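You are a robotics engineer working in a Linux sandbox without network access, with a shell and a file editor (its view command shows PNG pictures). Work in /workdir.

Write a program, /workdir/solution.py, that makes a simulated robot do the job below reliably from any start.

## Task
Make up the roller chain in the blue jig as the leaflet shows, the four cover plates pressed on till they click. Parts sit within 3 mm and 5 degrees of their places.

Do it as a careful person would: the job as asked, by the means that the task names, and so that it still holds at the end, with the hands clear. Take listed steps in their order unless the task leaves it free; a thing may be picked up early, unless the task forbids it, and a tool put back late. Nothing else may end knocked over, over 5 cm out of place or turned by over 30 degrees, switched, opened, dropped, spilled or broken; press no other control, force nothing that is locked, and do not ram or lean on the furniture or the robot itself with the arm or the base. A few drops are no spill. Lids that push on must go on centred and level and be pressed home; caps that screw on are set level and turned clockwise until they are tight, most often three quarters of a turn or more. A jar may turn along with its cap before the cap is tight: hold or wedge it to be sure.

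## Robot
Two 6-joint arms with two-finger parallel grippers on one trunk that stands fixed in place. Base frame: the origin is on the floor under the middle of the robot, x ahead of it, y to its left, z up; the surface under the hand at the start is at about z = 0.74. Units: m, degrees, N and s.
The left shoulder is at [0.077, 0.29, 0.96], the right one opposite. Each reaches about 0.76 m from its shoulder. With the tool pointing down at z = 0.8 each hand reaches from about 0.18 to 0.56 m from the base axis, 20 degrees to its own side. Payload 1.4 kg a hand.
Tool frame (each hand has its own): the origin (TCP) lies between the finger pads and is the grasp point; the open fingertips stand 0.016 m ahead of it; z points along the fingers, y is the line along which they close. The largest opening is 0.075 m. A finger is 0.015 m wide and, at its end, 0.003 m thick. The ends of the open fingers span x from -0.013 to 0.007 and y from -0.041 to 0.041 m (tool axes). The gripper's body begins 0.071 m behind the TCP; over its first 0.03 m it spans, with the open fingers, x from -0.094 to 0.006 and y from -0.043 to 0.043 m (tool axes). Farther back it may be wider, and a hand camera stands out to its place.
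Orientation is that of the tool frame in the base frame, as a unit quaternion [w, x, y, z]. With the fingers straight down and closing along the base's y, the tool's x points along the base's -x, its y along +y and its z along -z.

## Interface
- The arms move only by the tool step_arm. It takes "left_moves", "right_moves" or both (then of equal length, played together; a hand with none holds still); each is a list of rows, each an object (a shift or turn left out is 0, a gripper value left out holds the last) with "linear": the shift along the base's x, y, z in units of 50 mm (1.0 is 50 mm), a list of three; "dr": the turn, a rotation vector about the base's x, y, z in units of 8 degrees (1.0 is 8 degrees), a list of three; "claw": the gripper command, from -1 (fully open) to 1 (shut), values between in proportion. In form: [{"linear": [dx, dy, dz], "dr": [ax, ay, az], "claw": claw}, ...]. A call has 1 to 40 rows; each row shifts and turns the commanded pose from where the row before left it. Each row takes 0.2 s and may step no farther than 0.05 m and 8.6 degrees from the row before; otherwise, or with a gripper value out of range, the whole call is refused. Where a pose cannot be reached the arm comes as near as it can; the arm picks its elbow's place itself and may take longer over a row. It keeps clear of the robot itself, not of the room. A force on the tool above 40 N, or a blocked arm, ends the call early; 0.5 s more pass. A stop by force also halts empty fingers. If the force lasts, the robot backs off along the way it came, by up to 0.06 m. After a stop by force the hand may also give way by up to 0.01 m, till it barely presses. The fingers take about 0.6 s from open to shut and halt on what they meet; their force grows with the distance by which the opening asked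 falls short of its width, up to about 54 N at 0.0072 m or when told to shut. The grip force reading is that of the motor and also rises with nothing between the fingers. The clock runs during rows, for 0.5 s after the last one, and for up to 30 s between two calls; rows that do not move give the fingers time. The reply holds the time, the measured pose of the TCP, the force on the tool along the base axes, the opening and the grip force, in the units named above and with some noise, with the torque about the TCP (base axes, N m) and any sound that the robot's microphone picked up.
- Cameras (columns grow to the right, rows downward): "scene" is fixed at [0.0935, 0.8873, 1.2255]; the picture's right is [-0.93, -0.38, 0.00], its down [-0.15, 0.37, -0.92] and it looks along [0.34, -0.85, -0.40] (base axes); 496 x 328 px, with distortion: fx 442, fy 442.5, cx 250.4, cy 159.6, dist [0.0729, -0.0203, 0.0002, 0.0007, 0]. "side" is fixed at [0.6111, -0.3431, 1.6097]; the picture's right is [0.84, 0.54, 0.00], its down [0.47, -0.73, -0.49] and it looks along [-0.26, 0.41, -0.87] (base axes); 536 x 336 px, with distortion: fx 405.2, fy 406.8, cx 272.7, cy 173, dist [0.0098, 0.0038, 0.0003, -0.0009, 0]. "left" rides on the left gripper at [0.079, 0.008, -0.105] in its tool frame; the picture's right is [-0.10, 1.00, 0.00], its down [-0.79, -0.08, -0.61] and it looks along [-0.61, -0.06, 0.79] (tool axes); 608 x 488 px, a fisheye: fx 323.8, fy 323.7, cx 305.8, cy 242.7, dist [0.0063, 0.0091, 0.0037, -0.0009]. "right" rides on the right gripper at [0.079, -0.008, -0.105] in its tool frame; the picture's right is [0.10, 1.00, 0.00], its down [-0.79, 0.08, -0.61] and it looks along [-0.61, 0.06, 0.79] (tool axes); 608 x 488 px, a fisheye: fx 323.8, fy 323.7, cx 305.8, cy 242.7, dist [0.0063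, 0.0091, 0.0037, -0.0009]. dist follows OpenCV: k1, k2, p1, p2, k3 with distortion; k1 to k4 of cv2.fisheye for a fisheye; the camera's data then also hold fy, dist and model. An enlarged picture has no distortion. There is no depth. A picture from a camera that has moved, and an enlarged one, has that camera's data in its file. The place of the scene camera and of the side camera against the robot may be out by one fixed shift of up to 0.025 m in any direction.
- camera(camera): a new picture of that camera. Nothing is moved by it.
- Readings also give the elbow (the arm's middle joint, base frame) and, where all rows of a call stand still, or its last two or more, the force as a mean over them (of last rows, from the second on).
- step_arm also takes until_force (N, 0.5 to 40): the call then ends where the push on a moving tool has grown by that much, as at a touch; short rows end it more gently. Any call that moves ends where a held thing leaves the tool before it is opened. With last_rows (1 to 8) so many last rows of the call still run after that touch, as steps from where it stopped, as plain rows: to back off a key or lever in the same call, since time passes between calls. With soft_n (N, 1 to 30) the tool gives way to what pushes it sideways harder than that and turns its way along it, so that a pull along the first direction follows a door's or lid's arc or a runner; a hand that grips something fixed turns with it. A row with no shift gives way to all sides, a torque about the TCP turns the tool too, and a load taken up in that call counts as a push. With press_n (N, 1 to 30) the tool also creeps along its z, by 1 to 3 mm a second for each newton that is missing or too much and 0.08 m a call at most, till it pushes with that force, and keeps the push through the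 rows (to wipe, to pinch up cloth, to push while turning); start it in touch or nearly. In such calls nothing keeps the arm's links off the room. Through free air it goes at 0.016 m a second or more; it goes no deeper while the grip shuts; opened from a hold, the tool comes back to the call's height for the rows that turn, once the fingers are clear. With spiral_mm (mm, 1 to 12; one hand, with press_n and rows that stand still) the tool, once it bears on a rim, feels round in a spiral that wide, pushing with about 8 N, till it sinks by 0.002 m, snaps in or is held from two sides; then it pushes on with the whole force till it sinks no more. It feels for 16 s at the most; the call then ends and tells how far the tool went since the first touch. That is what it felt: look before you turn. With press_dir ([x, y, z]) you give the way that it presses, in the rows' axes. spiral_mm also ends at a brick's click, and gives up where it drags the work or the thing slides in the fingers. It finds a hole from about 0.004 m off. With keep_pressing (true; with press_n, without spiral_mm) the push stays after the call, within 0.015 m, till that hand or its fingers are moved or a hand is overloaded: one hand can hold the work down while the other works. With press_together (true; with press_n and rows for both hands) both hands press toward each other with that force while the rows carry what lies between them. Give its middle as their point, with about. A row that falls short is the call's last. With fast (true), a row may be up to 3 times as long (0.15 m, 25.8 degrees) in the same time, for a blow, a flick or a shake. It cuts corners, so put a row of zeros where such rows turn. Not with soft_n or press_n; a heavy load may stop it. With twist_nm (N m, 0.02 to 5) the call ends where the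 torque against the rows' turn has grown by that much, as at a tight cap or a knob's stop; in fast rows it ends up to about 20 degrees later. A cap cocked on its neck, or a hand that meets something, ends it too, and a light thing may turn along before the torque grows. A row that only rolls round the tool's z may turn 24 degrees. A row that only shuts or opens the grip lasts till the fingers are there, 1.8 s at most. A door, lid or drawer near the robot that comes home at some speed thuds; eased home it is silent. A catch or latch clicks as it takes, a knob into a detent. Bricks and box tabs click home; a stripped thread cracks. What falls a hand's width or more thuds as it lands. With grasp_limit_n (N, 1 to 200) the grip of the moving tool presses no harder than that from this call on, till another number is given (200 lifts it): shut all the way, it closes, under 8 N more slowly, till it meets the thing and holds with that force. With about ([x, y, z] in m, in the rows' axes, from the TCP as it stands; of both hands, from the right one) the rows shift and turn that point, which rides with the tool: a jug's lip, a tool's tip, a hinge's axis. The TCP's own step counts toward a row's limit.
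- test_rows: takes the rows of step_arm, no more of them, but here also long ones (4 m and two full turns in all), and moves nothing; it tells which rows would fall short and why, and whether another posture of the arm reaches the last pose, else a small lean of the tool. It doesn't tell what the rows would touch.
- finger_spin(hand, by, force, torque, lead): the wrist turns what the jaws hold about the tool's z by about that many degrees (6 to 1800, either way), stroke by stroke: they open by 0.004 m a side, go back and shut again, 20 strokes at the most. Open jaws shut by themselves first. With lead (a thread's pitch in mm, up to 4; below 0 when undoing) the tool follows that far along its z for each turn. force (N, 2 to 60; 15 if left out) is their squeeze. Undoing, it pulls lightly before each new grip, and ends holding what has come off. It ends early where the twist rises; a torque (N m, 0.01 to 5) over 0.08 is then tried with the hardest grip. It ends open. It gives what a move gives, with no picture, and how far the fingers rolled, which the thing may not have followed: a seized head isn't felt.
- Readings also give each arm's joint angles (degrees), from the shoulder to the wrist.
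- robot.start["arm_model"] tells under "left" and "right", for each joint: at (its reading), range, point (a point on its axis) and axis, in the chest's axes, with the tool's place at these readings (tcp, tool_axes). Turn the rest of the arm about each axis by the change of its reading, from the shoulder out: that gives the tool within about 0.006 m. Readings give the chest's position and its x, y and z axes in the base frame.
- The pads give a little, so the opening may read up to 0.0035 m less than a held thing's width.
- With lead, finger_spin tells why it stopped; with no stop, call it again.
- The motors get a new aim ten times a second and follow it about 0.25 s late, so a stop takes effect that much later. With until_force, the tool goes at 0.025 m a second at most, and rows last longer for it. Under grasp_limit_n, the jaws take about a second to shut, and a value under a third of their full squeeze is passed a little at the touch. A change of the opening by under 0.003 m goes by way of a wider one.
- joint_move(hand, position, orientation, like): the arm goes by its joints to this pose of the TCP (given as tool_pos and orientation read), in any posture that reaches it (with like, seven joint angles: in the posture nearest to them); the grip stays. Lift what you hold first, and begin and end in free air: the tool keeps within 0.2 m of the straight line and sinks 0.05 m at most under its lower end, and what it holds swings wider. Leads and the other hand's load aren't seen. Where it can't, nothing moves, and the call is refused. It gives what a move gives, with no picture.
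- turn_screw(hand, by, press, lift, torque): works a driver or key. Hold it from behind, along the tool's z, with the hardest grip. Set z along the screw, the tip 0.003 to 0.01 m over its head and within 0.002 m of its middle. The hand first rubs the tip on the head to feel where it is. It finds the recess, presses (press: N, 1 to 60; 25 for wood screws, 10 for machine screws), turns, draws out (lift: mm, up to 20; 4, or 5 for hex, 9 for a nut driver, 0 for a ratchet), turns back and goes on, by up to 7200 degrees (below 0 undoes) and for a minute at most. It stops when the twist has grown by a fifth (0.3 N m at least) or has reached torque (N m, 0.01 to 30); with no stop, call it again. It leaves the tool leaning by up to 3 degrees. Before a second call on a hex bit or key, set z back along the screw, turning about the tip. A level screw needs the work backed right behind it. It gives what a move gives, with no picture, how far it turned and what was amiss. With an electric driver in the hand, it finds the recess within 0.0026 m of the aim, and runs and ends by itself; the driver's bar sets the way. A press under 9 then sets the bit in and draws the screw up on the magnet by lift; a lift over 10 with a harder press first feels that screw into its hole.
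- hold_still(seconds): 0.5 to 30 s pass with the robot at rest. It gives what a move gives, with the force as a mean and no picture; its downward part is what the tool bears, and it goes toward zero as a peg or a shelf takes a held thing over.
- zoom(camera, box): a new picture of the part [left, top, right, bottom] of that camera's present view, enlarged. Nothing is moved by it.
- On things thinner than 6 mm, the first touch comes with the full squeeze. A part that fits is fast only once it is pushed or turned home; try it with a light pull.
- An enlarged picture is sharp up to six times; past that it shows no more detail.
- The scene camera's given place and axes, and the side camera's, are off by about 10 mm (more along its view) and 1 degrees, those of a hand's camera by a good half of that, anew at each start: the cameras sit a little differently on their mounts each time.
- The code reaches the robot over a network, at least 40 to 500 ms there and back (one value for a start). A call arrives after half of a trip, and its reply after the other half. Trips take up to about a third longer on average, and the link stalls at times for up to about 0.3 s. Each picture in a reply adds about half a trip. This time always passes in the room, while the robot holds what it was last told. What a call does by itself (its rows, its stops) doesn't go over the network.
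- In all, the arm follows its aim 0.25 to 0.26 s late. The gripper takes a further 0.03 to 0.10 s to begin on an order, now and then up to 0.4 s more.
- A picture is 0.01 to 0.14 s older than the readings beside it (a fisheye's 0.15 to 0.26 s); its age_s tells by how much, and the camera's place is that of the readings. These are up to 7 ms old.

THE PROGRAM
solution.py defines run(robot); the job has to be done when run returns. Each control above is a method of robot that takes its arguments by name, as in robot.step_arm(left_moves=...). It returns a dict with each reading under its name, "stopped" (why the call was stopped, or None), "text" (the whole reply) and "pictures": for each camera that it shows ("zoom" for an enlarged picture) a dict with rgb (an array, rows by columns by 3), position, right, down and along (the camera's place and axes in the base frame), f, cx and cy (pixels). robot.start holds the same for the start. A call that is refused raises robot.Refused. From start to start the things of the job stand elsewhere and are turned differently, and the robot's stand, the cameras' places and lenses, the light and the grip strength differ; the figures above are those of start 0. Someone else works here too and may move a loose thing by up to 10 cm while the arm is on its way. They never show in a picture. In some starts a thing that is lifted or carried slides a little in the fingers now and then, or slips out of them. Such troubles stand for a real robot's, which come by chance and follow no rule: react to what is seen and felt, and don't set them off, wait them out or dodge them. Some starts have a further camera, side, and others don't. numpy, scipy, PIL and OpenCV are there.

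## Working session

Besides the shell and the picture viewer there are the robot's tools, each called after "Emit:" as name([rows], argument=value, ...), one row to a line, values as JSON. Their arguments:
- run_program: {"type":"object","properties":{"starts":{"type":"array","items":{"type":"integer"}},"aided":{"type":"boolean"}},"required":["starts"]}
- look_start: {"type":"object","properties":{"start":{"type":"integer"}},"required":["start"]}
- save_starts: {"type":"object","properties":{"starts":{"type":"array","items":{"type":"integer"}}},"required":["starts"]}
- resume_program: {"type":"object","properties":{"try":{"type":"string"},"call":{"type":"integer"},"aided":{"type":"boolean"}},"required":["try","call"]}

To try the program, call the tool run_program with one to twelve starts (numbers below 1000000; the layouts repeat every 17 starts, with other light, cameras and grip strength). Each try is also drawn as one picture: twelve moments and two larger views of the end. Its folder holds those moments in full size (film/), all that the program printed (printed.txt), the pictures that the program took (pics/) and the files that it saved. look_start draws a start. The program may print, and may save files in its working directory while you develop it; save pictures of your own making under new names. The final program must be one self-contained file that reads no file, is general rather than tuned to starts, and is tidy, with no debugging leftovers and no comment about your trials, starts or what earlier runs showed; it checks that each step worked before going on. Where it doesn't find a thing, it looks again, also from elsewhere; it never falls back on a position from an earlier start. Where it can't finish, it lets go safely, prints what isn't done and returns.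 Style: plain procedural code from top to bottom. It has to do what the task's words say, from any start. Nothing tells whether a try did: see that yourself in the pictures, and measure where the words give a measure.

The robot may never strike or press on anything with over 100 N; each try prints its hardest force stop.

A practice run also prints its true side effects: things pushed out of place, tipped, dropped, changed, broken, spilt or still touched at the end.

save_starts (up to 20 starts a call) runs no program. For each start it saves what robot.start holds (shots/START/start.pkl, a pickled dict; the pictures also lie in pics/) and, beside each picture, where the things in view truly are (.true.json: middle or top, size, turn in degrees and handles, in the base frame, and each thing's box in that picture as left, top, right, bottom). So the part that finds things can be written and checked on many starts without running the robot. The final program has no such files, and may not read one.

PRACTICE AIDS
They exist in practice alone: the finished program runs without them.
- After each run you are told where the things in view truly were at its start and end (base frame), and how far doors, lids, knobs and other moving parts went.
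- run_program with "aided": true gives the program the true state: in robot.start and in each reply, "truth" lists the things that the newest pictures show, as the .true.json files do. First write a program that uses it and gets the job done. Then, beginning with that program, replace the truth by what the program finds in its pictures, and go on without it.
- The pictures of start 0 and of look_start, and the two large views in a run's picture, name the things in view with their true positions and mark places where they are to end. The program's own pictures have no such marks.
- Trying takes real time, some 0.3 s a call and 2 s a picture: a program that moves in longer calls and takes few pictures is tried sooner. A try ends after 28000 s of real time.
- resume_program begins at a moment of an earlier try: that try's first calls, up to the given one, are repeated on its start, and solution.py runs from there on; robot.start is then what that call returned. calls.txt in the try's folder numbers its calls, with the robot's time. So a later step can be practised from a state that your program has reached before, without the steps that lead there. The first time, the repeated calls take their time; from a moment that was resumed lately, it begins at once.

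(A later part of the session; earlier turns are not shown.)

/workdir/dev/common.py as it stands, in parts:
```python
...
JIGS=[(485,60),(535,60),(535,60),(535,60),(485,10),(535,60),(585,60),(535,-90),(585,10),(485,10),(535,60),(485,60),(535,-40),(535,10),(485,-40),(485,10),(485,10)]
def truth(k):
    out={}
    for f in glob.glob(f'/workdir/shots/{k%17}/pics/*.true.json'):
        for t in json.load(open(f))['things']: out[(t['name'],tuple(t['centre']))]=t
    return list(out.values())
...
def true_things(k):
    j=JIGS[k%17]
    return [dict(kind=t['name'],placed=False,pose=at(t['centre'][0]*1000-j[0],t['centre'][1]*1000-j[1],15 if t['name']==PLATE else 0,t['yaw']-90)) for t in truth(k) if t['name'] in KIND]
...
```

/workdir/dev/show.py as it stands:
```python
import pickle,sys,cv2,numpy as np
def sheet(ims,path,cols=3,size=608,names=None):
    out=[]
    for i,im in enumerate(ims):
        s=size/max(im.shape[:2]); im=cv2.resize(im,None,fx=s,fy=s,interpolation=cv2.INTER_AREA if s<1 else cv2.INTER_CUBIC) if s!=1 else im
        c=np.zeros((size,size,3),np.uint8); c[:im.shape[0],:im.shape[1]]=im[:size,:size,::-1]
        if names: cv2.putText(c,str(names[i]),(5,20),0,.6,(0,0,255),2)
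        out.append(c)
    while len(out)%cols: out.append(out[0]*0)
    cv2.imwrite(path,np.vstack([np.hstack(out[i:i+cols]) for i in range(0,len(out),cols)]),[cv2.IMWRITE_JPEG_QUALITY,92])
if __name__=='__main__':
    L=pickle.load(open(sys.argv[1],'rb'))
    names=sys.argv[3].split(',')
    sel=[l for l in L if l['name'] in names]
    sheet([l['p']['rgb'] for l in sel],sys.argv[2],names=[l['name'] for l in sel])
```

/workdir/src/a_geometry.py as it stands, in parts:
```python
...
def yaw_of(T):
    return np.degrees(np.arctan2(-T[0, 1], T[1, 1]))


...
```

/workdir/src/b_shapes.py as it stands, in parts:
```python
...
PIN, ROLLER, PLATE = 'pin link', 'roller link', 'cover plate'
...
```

```bash
cd /workdir; cat dev/common.py dev/e6.py dev/an8.py
```

```text
import pickle,glob,json,sys,time
sys.path.insert(0,'/workdir/dev')
for f in sorted(glob.glob('/workdir/src/[a-y]_*.py')): exec(compile(open(f).read(),f,'exec'))
from show import sheet
np.set_printoptions(suppress=True,linewidth=200,precision=2,floatmode='fixed',sign=' ')
def ray(p,uv):
    q=(np.array(uv,float)-[p['cx'],p['cy']])/[p['f'],p.get('fy',p['f'])]
    if p.get('model')=='fisheye':
        r=norm(q); t=r
        for _ in range(8): t=r/np.polyval([*p['dist'][::-1],1],t*t)
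        return np.r_[q/r*np.sin(t),np.cos(t)]
    return unit(np.r_[q,1])
def shot(k): return pickle.load(open(f'/workdir/shots/{k}/start.pkl','rb'))
JIGS=[(485,60),(535,60),(535,60),(535,60),(485,10),(535,60),(585,60),(535,-90),(585,10),(485,10),(535,60),(485,60),(535,-40),(535,10),(485,-40),(485,10),(485,10)]
def truth(k):
    out={}
    for f in glob.glob(f'/workdir/shots/{k%17}/pics/*.true.json'):
        for t in json.load(open(f))['things']: out[(t['name'],tuple(t['centre']))]=t
    return list(out.values())
def dots(p,T,E,im=None,scale=1,col=(255,0,0),r=14):
    im=cv2.resize(p['rgb'],None,fx=scale,fy=scale,interpolation=cv2.INTER_CUBIC) if im is None else im
    if len(E):
        for q in project(p,T,E)[0]:
            if abs(q).max()<5000: cv2.circle(im,tuple(np.round(((q+.5)*scale-.5)*16).astype(int).tolist()),r,col,-1,cv2.LINE_AA,4)
    return im
def pedges(p,kind,T): return visible(p,T,part_edges(kind,eye_in(p,T)),cylinders(kind,T))
def unpack(p):
    if 'jpg' in p: p['rgb']=cv2.imdecode(p.pop('jpg'),1)
    return p
def bundle(views,model,names,widths=(2,2,1.5,1.5,1.2,1.2,1.2),show=True,damp=2.):
    for w in widths:
        A=np.eye(len(names))*damp; b=np.zeros(len(names)); G={}; sc=[]
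        for i,v in enumerate(views):
            p,T=v['p'],v['T']; E,ok=model(v,T); v['score']=0
            if ok.sum()<20: continue
            uv,n=project(p,T,E[ok]); where,s=edge_peaks(p['smooth'],uv,n,int(3*w)+2)
            J=[((project(p,nudged(T,d),E[ok])[0]-uv)*n).sum(1)/1e-3 for d in np.eye(6)*1e-3]
            for k in names:
                D[k]+=1e-4; e=model(v,T)[0]; D[k]-=1e-4
                J.append(((project(p,T,e[ok])[0]-uv)*n).sum(1)/1e-4 if len(e)==len(E) else np.zeros(ok.sum()))
            J=np.stack(J,1); J[abs(J).max(1)>1e3]=0
            k=s*np.exp(-.5*(where/w)**2); tot=k.sum(1); wt=tot/(tot+.15); aim=(k*where).sum(1)/(tot+1e-9)
            sc.append(k.max(1).mean()); v['res']=(E[ok],aim,wt); v['score']=sc[-1]
            g=G.setdefault(v.get('key',i),[0,0,[]]); g[0]=g[0]+(J.T*wt)@J; g[1]=g[1]+(J.T*wt)@aim; g[2].append(v)
        for g in G.values():
            H=g[0]; Hi=inv(H[:6,:6]+np.diag(g[2][0].get('stiff',[.01]*6))); B=H[:6,6:]
            A+=H[6:,6:]-B.T@Hi@B; b+=g[1][6:]-B.T@Hi@g[1][:6]; g+=[Hi,B]
        dg=np.linalg.solve(A,b)
        for k,d in zip(names,dg): D[k]+=d
        for H,g,vs,Hi,B in G.values():
            for v in vs: v['T']=nudged(v['T'],Hi@(g[:6]-B@dg))
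    if show: print('%.3f'%np.mean(sc),{k:round(float(D[k]),2) for k in names},np.sqrt(np.diag(inv(A))))
def mask_of(p,T,E,solids):
    idx=np.c_[E,np.arange(len(E))]; ok=np.zeros(len(E),bool); ok[visible(p,T,idx,solids)[:,6].astype(int)]=True; return ok
KIND={'pin link':PIN,'roller link':ROLLER,'cover plate':PLATE}
def true_things(k):
    j=JIGS[k%17]
    return [dict(kind=t['name'],placed=False,pose=at(t['centre'][0]*1000-j[0],t['centre'][1]*1000-j[1],15 if t['name']==PLATE else 0,t['yaw']-90)) for t in truth(k) if t['name'] in KIND]
D={}
import pickle
JIGS=[(485,60),(535,60),(535,60),(535,60),(485,10),(535,60),(585,60),(535,-90),(585,10),(485,10),(535,60),(485,60),(535,-40),(535,10),(485,-40),(485,10),(485,10)]
CMD={}
def rows_to(h,T,step=35,n=None,claw=None):
    g=gap(CMD[h],T); n=n or max(1,int(np.ceil(max(norm(g[:3])/step,norm(g[3:])/7.5))))
    CMD[h]=T.copy(); return [{'linear':(g[:3]/n/50).tolist(),'dr':(g[3:]/n/8).tolist(),**({} if claw is None else {'claw':claw})} for _ in range(n)]
def run(robot):
    S=robot.start; LOG=[]
    for h in HANDS: CMD[h]=tool_reading(S,h)
    MOUNT={h:inv(CMD[h])@given_camera_pose(S['pictures'][h]) for h in HANDS}
    key={(0.427,-0.179):2,(0.373,-0.175):0,(0.427,-0.215):6,(0.38,-0.316):14}
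    jx,jy=JIGS[[v for k,v in key.items() if any(t['centre'][:2]==list(k) for t in S['truth'])][0]]
    def go(h,T,wait=2,claw=None): return robot.step_arm(**{h+'_moves':rows_to(h,T,claw=claw)+[{'linear':[0,0,0]}]*wait})
    def keep(name,h,r,p):
        p=dict(p); p['jpg']=cv2.imencode('.jpg',p.pop('rgb'),[cv2.IMWRITE_JPEG_QUALITY,98,cv2.IMWRITE_JPEG_SAMPLING_FACTOR,0x111111])[1]
        LOG.append(dict(name=name,h=h,r={k:v for k,v in r.items() if k!='pictures'},p=p,jig=(jx,jy)))
    def zoom(h,r,P,half,name,cam=None):
        if cam: uv=pixels(S['pictures'][cam],apply(inv(given_camera_pose(S['pictures'][cam])),P))
        else: uv=pixels(S['pictures'][h],apply(inv(tool_reading(r,h)@MOUNT[h]),P))
        try: z=robot.zoom(camera=cam or h,box=[float(v) for v in (uv[0]-half,max(0,uv[1]-half),uv[0]+half,max(0,uv[1]-half)+2*half)])
        except robot.Refused as e: print(name,e); return
        keep(name,h,r,z['pictures']['zoom'])
    def full(h,r,name): keep(name,h,r,robot.camera(camera=h)['pictures'][h])
    for h in HANDS: keep('start',h,S,S['pictures'][h])
    go('right',hand_pose([300,-350,930],0,0))
    for h,s in (('left',1),('right',-1)):
        for p,yaw,tilt in (((350,130,980),-10,22),((480,280,940),0,25),((380,300,940),0,5)):
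            r=go(h,hand_pose(np.array(p)*[1,s,1],yaw*s,tilt)); full(h,r,'survey')
        for dx,dy,z,yaw,tilt in [(-120,100,930,0,0),(-40,100,900,-10,25),(-40,0,880,-25,35),(-20,30,840,0,35),(-20,100,840,0,25),(-20,100,860,0,25),(-20,100,840,0,40),(-40,100,850,-40,25),(-80,120,860,30,20),(-100,150,860,-70,10),(-100,200,900,0,0),(-50,-40,850,-15,45),(-60,160,850,60,20)]:
            T=hand_pose([jx+dx,jy+dy*s,z],yaw*s,tilt)
            while arm(h,T)[3]>500: T[:2,3]+=0.02*(SHOULDER[h][:2]-T[:2,3])
            r=go(h,T); full(h,r,'pose')
            if z<845: zoom(h,r,T[:3,3]+[0,0,-50],150,'posez')
        r=go(h,hand_pose([400,250*s,900],0,0))
        for c in (-1,0,1):
            r=go(h,CMD[h],claw=c,wait=4); zoom(h,r,CMD[h][:3,3],130,'fingers')
        go(h,hand_pose([300,350*s,930],0,0),claw=-1)
    pickle.dump(LOG,open('log.pkl','wb'))
exec(open('/workdir/dev/common.py').read())
ims=[]; R=[]
for run in sys.argv[1:]:
  L=pickle.load(open(f'/workdir/runs/009_start{run}/log.pkl','rb')); things=true_things(int(run))
  for h in HANDS:
    Lh=[l for l in L if l['h']==h]; S=dict(Lh[0]['r'],pictures={h:unpack(Lh[0]['p'])}); hand=new_hand(h,S); fit_mount(hand,S['pictures'][h])
    place_jig_roughly(hand,hand_picture(hand,unpack(Lh[1]['p'])))
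    for i in (1,2,3,0):
        p=hand_picture(hand,unpack(Lh[i]['p'])); J=sight_jig(hand,p,[]); t0=time.time(); im=cv2.resize(p['rgb'],None,fx=1.5,fy=1.5); hit=set()
        for kind,z in ((PIN,0),(ROLLER,0),(PLATE,15)):
            for T in candidates(p,kind,z,(-280,280,-420,440),2.,9):
                r=fit_part(p,kind,T,sigmas(3,3,2,.5,.5,8),(2,1.5,1,1,.8,.8)); P=r['pose']
                near=min(range(13),key=lambda j:norm(things[j]['pose'][:2,3]-P[:2,3])); t=things[near]; g=gap(t['pose'],P); g[5]=(yaw_of(P)-yaw_of(t['pose'])+90)%180-90
                ok=t['kind']==kind and norm(g[:2])<14 and abs(g[5])<15; c=colour_of(p,kind,P); dist=norm(eye_in(p,P))
                R.append((run,h,i,kind,ok,r['score'],r['count'],c,dist,g,near))
                if ok: hit.add(near)
                if r['score']>.42: dots(p,P,pedges(p,kind,P)[::2],im,1.5,(0,255,0) if ok else (255,0,0),10)
        print(run,h,i,J is not None,len(hit),'%.1fs'%(time.time()-t0)); ims.append(im)
pickle.dump(R,open('/workdir/dev/det.pkl','wb'))
sheet([ims[i] for i in (0,1,4,5)],'/workdir/dev/a.jpg',cols=2,size=912)
for kind in HEIGHT:
    for ok in (True,False):
        Q=[r for r in R if r[3]==kind and r[4]==ok]; s=np.array([r[5] for r in Q]); c=np.array([r[7] for r in Q])
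        print(kind,ok,len(Q),np.percentile(s,[0,5,25,50,75,95,100]),'bright',np.percentile(c.mean(1),[0,5,50,95,100]),'b/r',np.percentile(c[:,2]/(c[:,0]+.01),[0,5,50,95,100]))
    for r in sorted(Q,key=lambda r:-r[5])[:7]: print('    ',r[:3],'%.2f'%r[5],r[6],r[7],round(r[8]),r[9])
    print('  err',np.percentile([abs(r[9]) for r in R if r[3]==kind and r[4]],95,axis=0))
```

View /workdir/start0/pics/000_side.png

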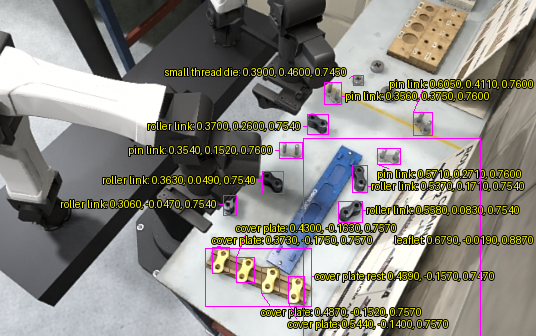

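View /workdir/dev/a.jpg

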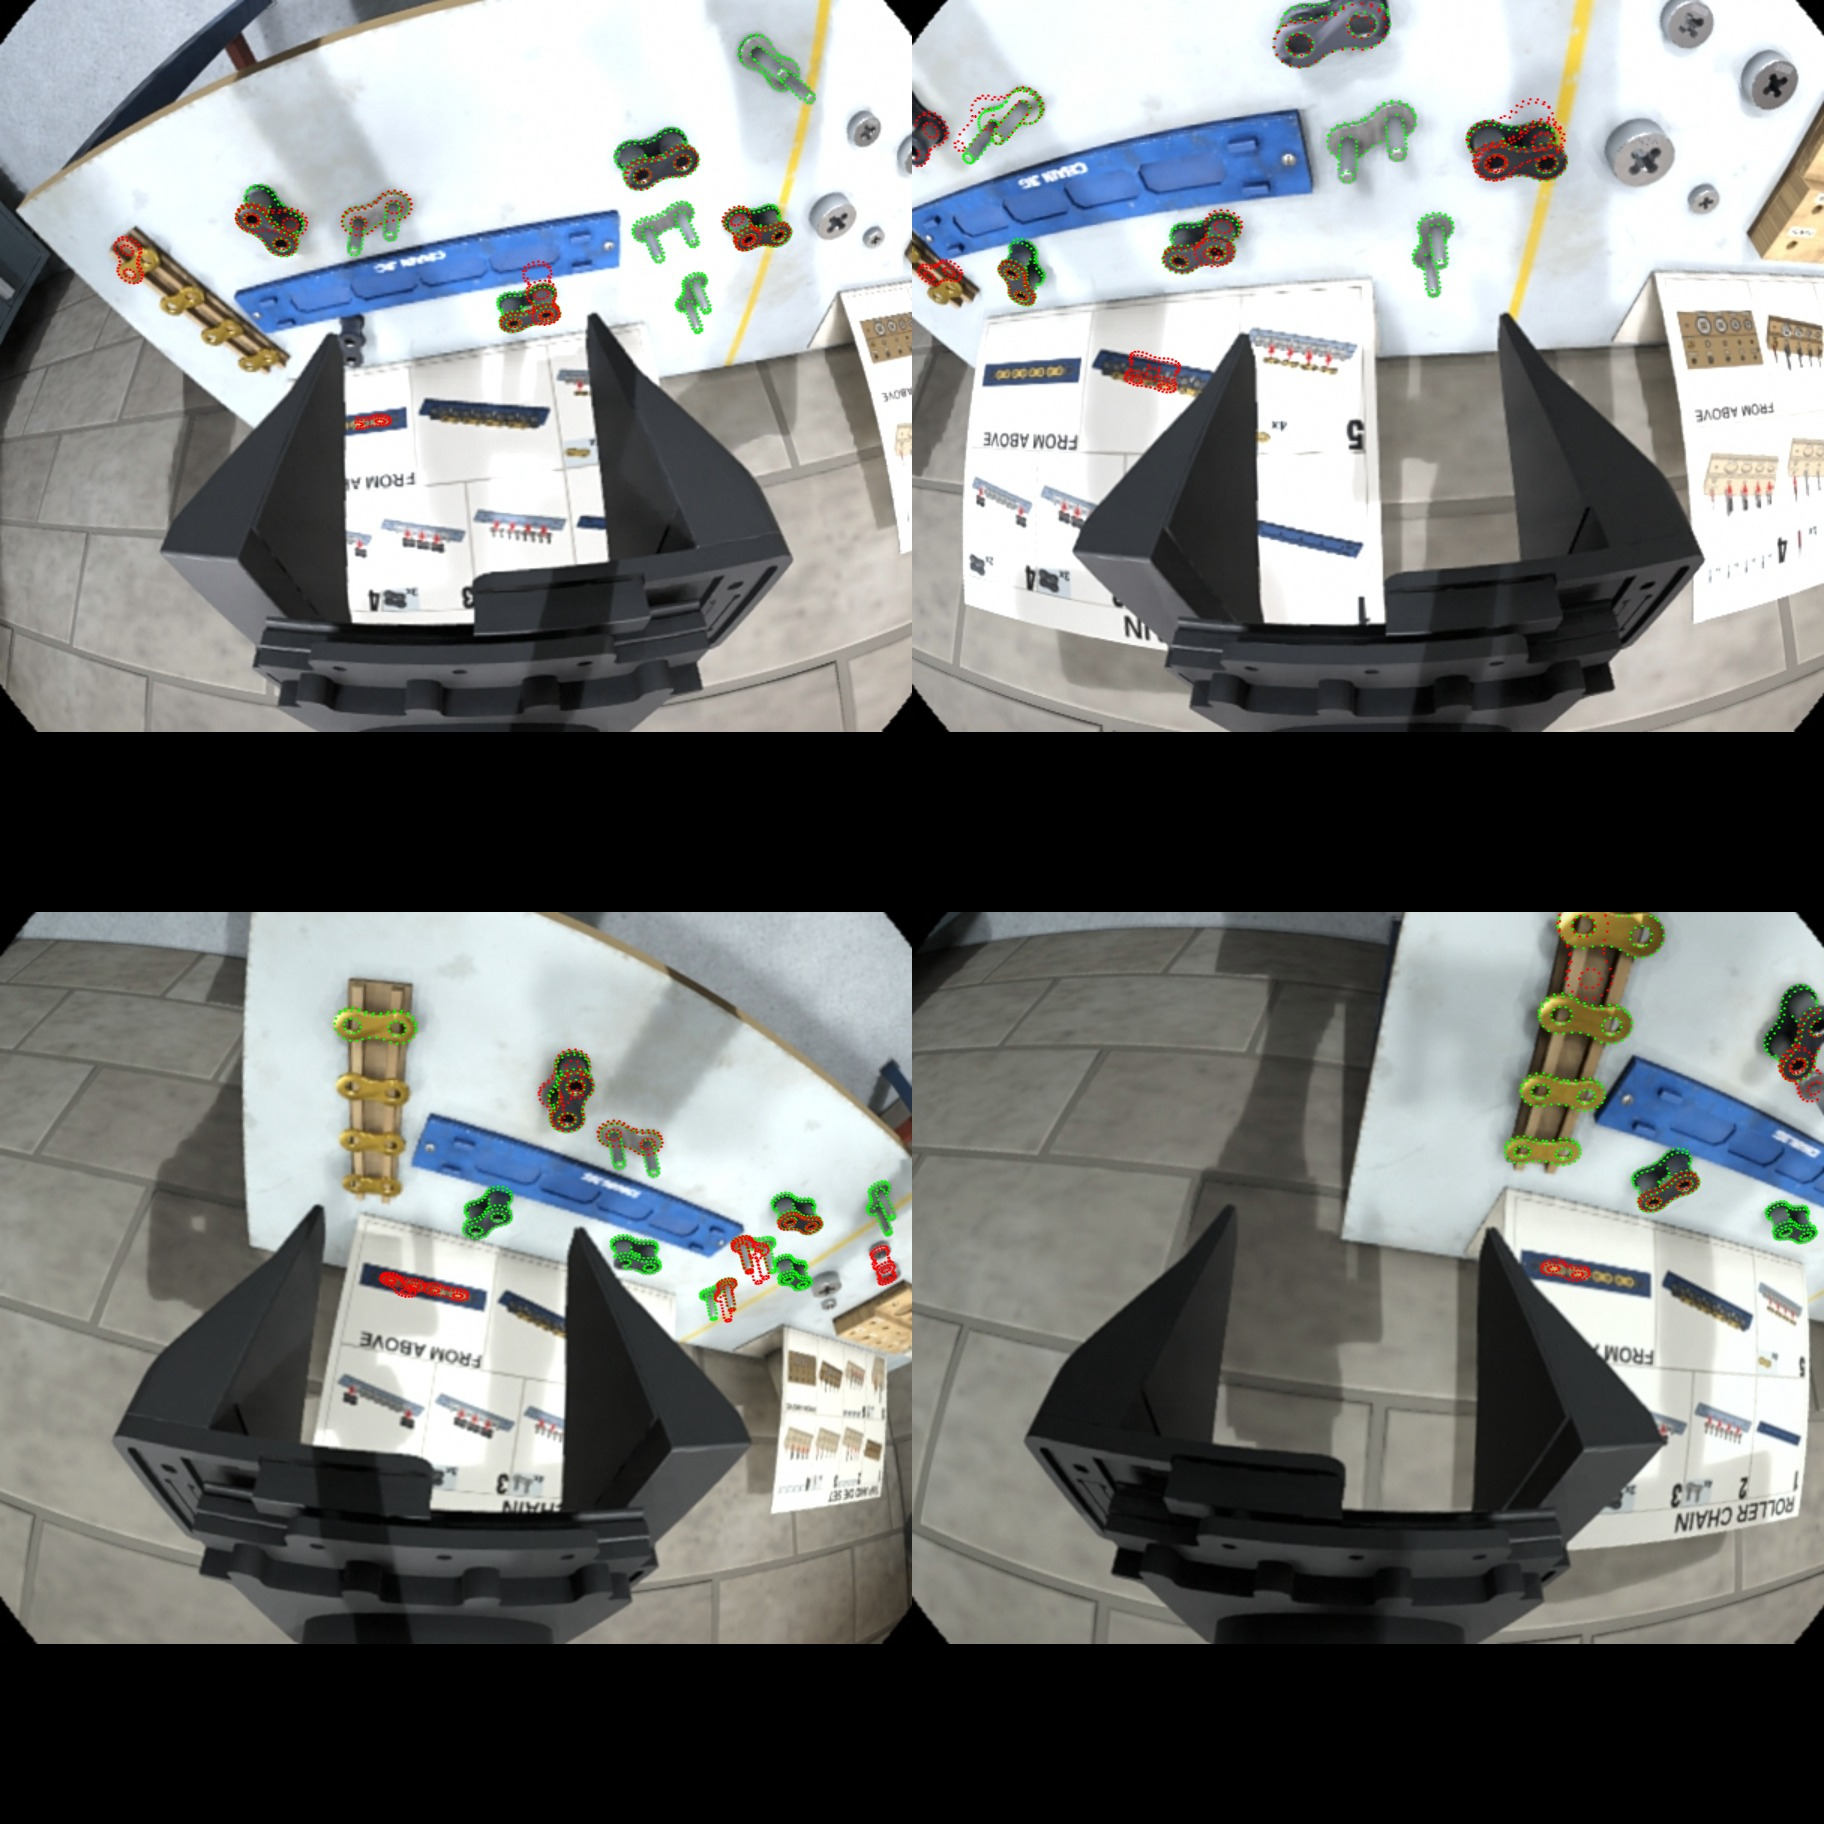

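```bash
cd /workdir; cat > dev/t.py <<'E'
exec(open('/workdir/dev/common.py').read())
for k in range(17):
    T=true_things(k)
    print(k,JIGS[k])
    for kind in (PIN,ROLLER,PLATE):
        print('   ',kind[:3],' '.join('(%d,%d,%d)'%(t['pose'][0,3],t['pose'][1,3],(yaw_of(t['pose'])+90)%180-90) for t in T if t['kind']==kind))
print(truth(0)[0]); print([ (t['name']) for t in truth(0)])
E
python3 dev/t.py; cat dev/show.py
```

```text
0 (485, 60)
    pin (86,211,-66) (-129,315,66) (120,351,59) (-131,92,-66)
    rol (-115,200,85) (52,111,35) (-179,-107,26) (-122,-11,84) (73,23,-26)
    cov (-112,-235,13) (-55,-223,8) (2,-212,12) (59,-200,14)
1 (535, 60)
    pin (-162,92,26) (78,367,-89) (-144,244,-41) (-29,301,5)
    rol (70,-2,-73) (-120,-189,-23) (70,-104,81) (52,152,29) (-93,-43,-18)
    cov (-135,-268,5) (-77,-265,0) (-19,-262,4) (39,-259,6)
2 (535, 60)
    pin (-74,-12,10) (-151,297,-35) (93,258,83) (-9,219,25)
    rol (-1,307,0) (61,89,9) (-104,-89,-73) (-86,205,14) (62,-91,69)
    cov (-108,-239,13) (-51,-228,8) (6,-217,12) (63,-207,14)
3 (535, 60)
    pin (-137,186,-64) (86,27,11) (-97,302,-5) (44,280,-63)
    rol (-50,53,-10) (-72,-35,45) (6,202,73) (-147,-196,-79) (-177,-49,-56)
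    cov (-166,-282,-1) (-109,-285,-6) (-51,-289,-2) (7,-292,0)
4 (485, 10)
    pin (-24,318,2) (71,197,22) (73,19,-59) (175,244,-90)
    rol (117,315,30) (-70,193,62) (-142,9,-65) (-94,79,5) (-62,-118,-68)
    cov (-68,-268,-1) (-10,-272,-6) (48,-275,-2) (106,-278,0)
5 (535, 60)
    pin (-166,99,-29) (67,273,30) (-111,307,-59) (60,86,-77)
    rol (-66,173,50) (-181,194,35) (-101,-93,-5) (82,-144,-16) (-87,0,-19)
    cov (-156,-292,16) (-100,-279,11) (-44,-265,15) (13,-252,17)
6 (585, 60)
    pin (79,18,-5) (-122,315,20) (-67,55,-63) (-190,209,-4)
    rol (-40,195,81) (-122,152,21) (-149,-21,68) (102,-264,87) (-82,-134,49)
    cov (-158,-275,7) (-100,-270,2) (-42,-265,6) (15,-260,8)
7 (535, -90)
    pin (1,216,17) (78,179,-42) (-136,335,-79) (-154,-39,29)
    rol (169,317,-61) (79,2,-32) (-144,178,-72) (-179,-294,-19) (-152,-128,6)
    cov (-91,-269,7) (-34,-264,2) (24,-260,6) (82,-255,8)
8 (585, 10)
    pin (-120,206,-25) (15,249,38) (201,295,22) (-149,298,35)
    rol (-74,59,-65) (-129,-27,4) (-64,-125,85) (65,-6,3) (-162,-135,87)
    cov (-151,-249,7) (-94,-244,2) (-36,-239,6) (22,-234,8)
9 (485, 10)
    pin (-126,255,-87) (86,226,-80) (-154,352,9) (52,54,-19)
    rol (123,323,-74) (-166,-27,-14) (-80,162,-30) (90,-97,-11) (171,-279,-13)
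    cov (-128,-255,11) (-71,-246,6) (-14,-237,10) (43,-228,12)
10 (535, 60)
    pin (33,313,-52) (-94,239,-6) (-7,235,8) (-150,143,75)
    rol (136,297,-8) (88,18,22) (-158,-13,-23) (-73,69,-74) (-163,-180,77)
    cov (-151,-276,-4) (-93,-282,-9) (-35,-288,-5) (23,-293,-3)
11 (485, 60)
    pin (0,295,-86) (-167,284,-37) (-93,334,-22) (62,147,34)
    rol (-144,-99,47) (-157,90,66) (-55,67,13) (-134,186,73) (57,-139,-10)
    cov (-146,-283,6) (-88,-278,1) (-30,-274,5) (27,-270,7)
12 (535, -40)
    pin (-73,81,-42) (200,226,61) (-170,8,39) (6,233,-85)
    rol (-113,192,-32) (-79,-48,-25) (-171,-128,49) (60,124,18) (63,-84,8)
    cov (-156,-203,-17) (-102,-223,-23) (-47,-243,-19) (7,-264,-17)
13 (535, 10)
    pin (-57,325,2) (-112,313,0) (-150,122,-17) (24,256,6)
    rol (152,271,47) (60,67,-62) (-76,46,-52) (-78,-27,79) (-141,-109,87)
    cov (-151,-245,-6) (-93,-253,-11) (-36,-261,-7) (22,-269,-5)
14 (485, -40)
    pin (-75,296,-14) (-159,232,-70) (-146,-113,81) (57,162,5)
    rol (-89,-20,1) (78,-151,8) (74,38,85) (64,-47,46) (-62,-174,-14)
    cov (-105,-276,-1) (-47,-279,-6) (10,-282,-2) (68,-285,0)
15 (485, 10)
    pin (62,221,34) (-167,326,-81) (-64,182,-41) (136,221,69)
    rol (-176,-121,-17) (-147,43,19) (61,10,11) (-81,14,-37) (63,-106,48)
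    cov (-110,-267,0) (-52,-269,-5) (6,-271,-1) (64,-273,1)
16 (485, 10)
    pin (-151,201,20) (65,62,-41) (86,345,-41) (75,-94,47)
    rol (-45,81,-4) (63,148,9) (-62,188,38) (-101,-7,46) (-123,-156,9)
    cov (-52,-244,12) (5,-234,7) (63,-224,11) (120,-214,13)
{'name': 'pin link', 'centre': [0.571, 0.271, 0.76], 'size': [0.058, 0.026, 0.039], 'yaw': -156.0, 'tilt': 0, 'foot_top_z': [0.74, 0.779]}
['pin link', 'pin link', 'pin link', 'pin link', 'roller link', 'roller link', 'roller link', 'roller link', 'roller link', 'cover plate', 'cover plate', 'cover plate', 'cover plate', 'cover plate rest', 'small thread die', 'leaflet']
import pickle,sys,cv2,numpy as np
def sheet(ims,path,cols=3,size=608,names=None):
    out=[]
    for i,im in enumerate(ims):
        s=size/max(im.shape[:2]); im=cv2.resize(im,None,fx=s,fy=s,interpolation=cv2.INTER_AREA if s<1 else cv2.INTER_CUBIC) if s!=1 else im
        c=np.zeros((size,size,3),np.uint8); c[:im.shape[0],:im.shape[1]]=im[:size,:size,::-1]
        if names: cv2.putText(c,str(names[i]),(5,20),0,.6,(0,0,255),2)
        out.append(c)
    while len(out)%cols: out.append(out[0]*0)
    cv2.imwrite(path,np.vstack([np.hstack(out[i:i+cols]) for i in range(0,len(out),cols)]),[cv2.IMWRITE_JPEG_QUALITY,92])
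if __name__=='__main__':
    L=pickle.load(open(sys.argv[1],'rb'))
    names=sys.argv[3].split(',')
    sel=[l for l in L if l['name'] in names]
    sheet([l['p']['rgb'] for l in sel],sys.argv[2],names=[l['name'] for l in sel])
```

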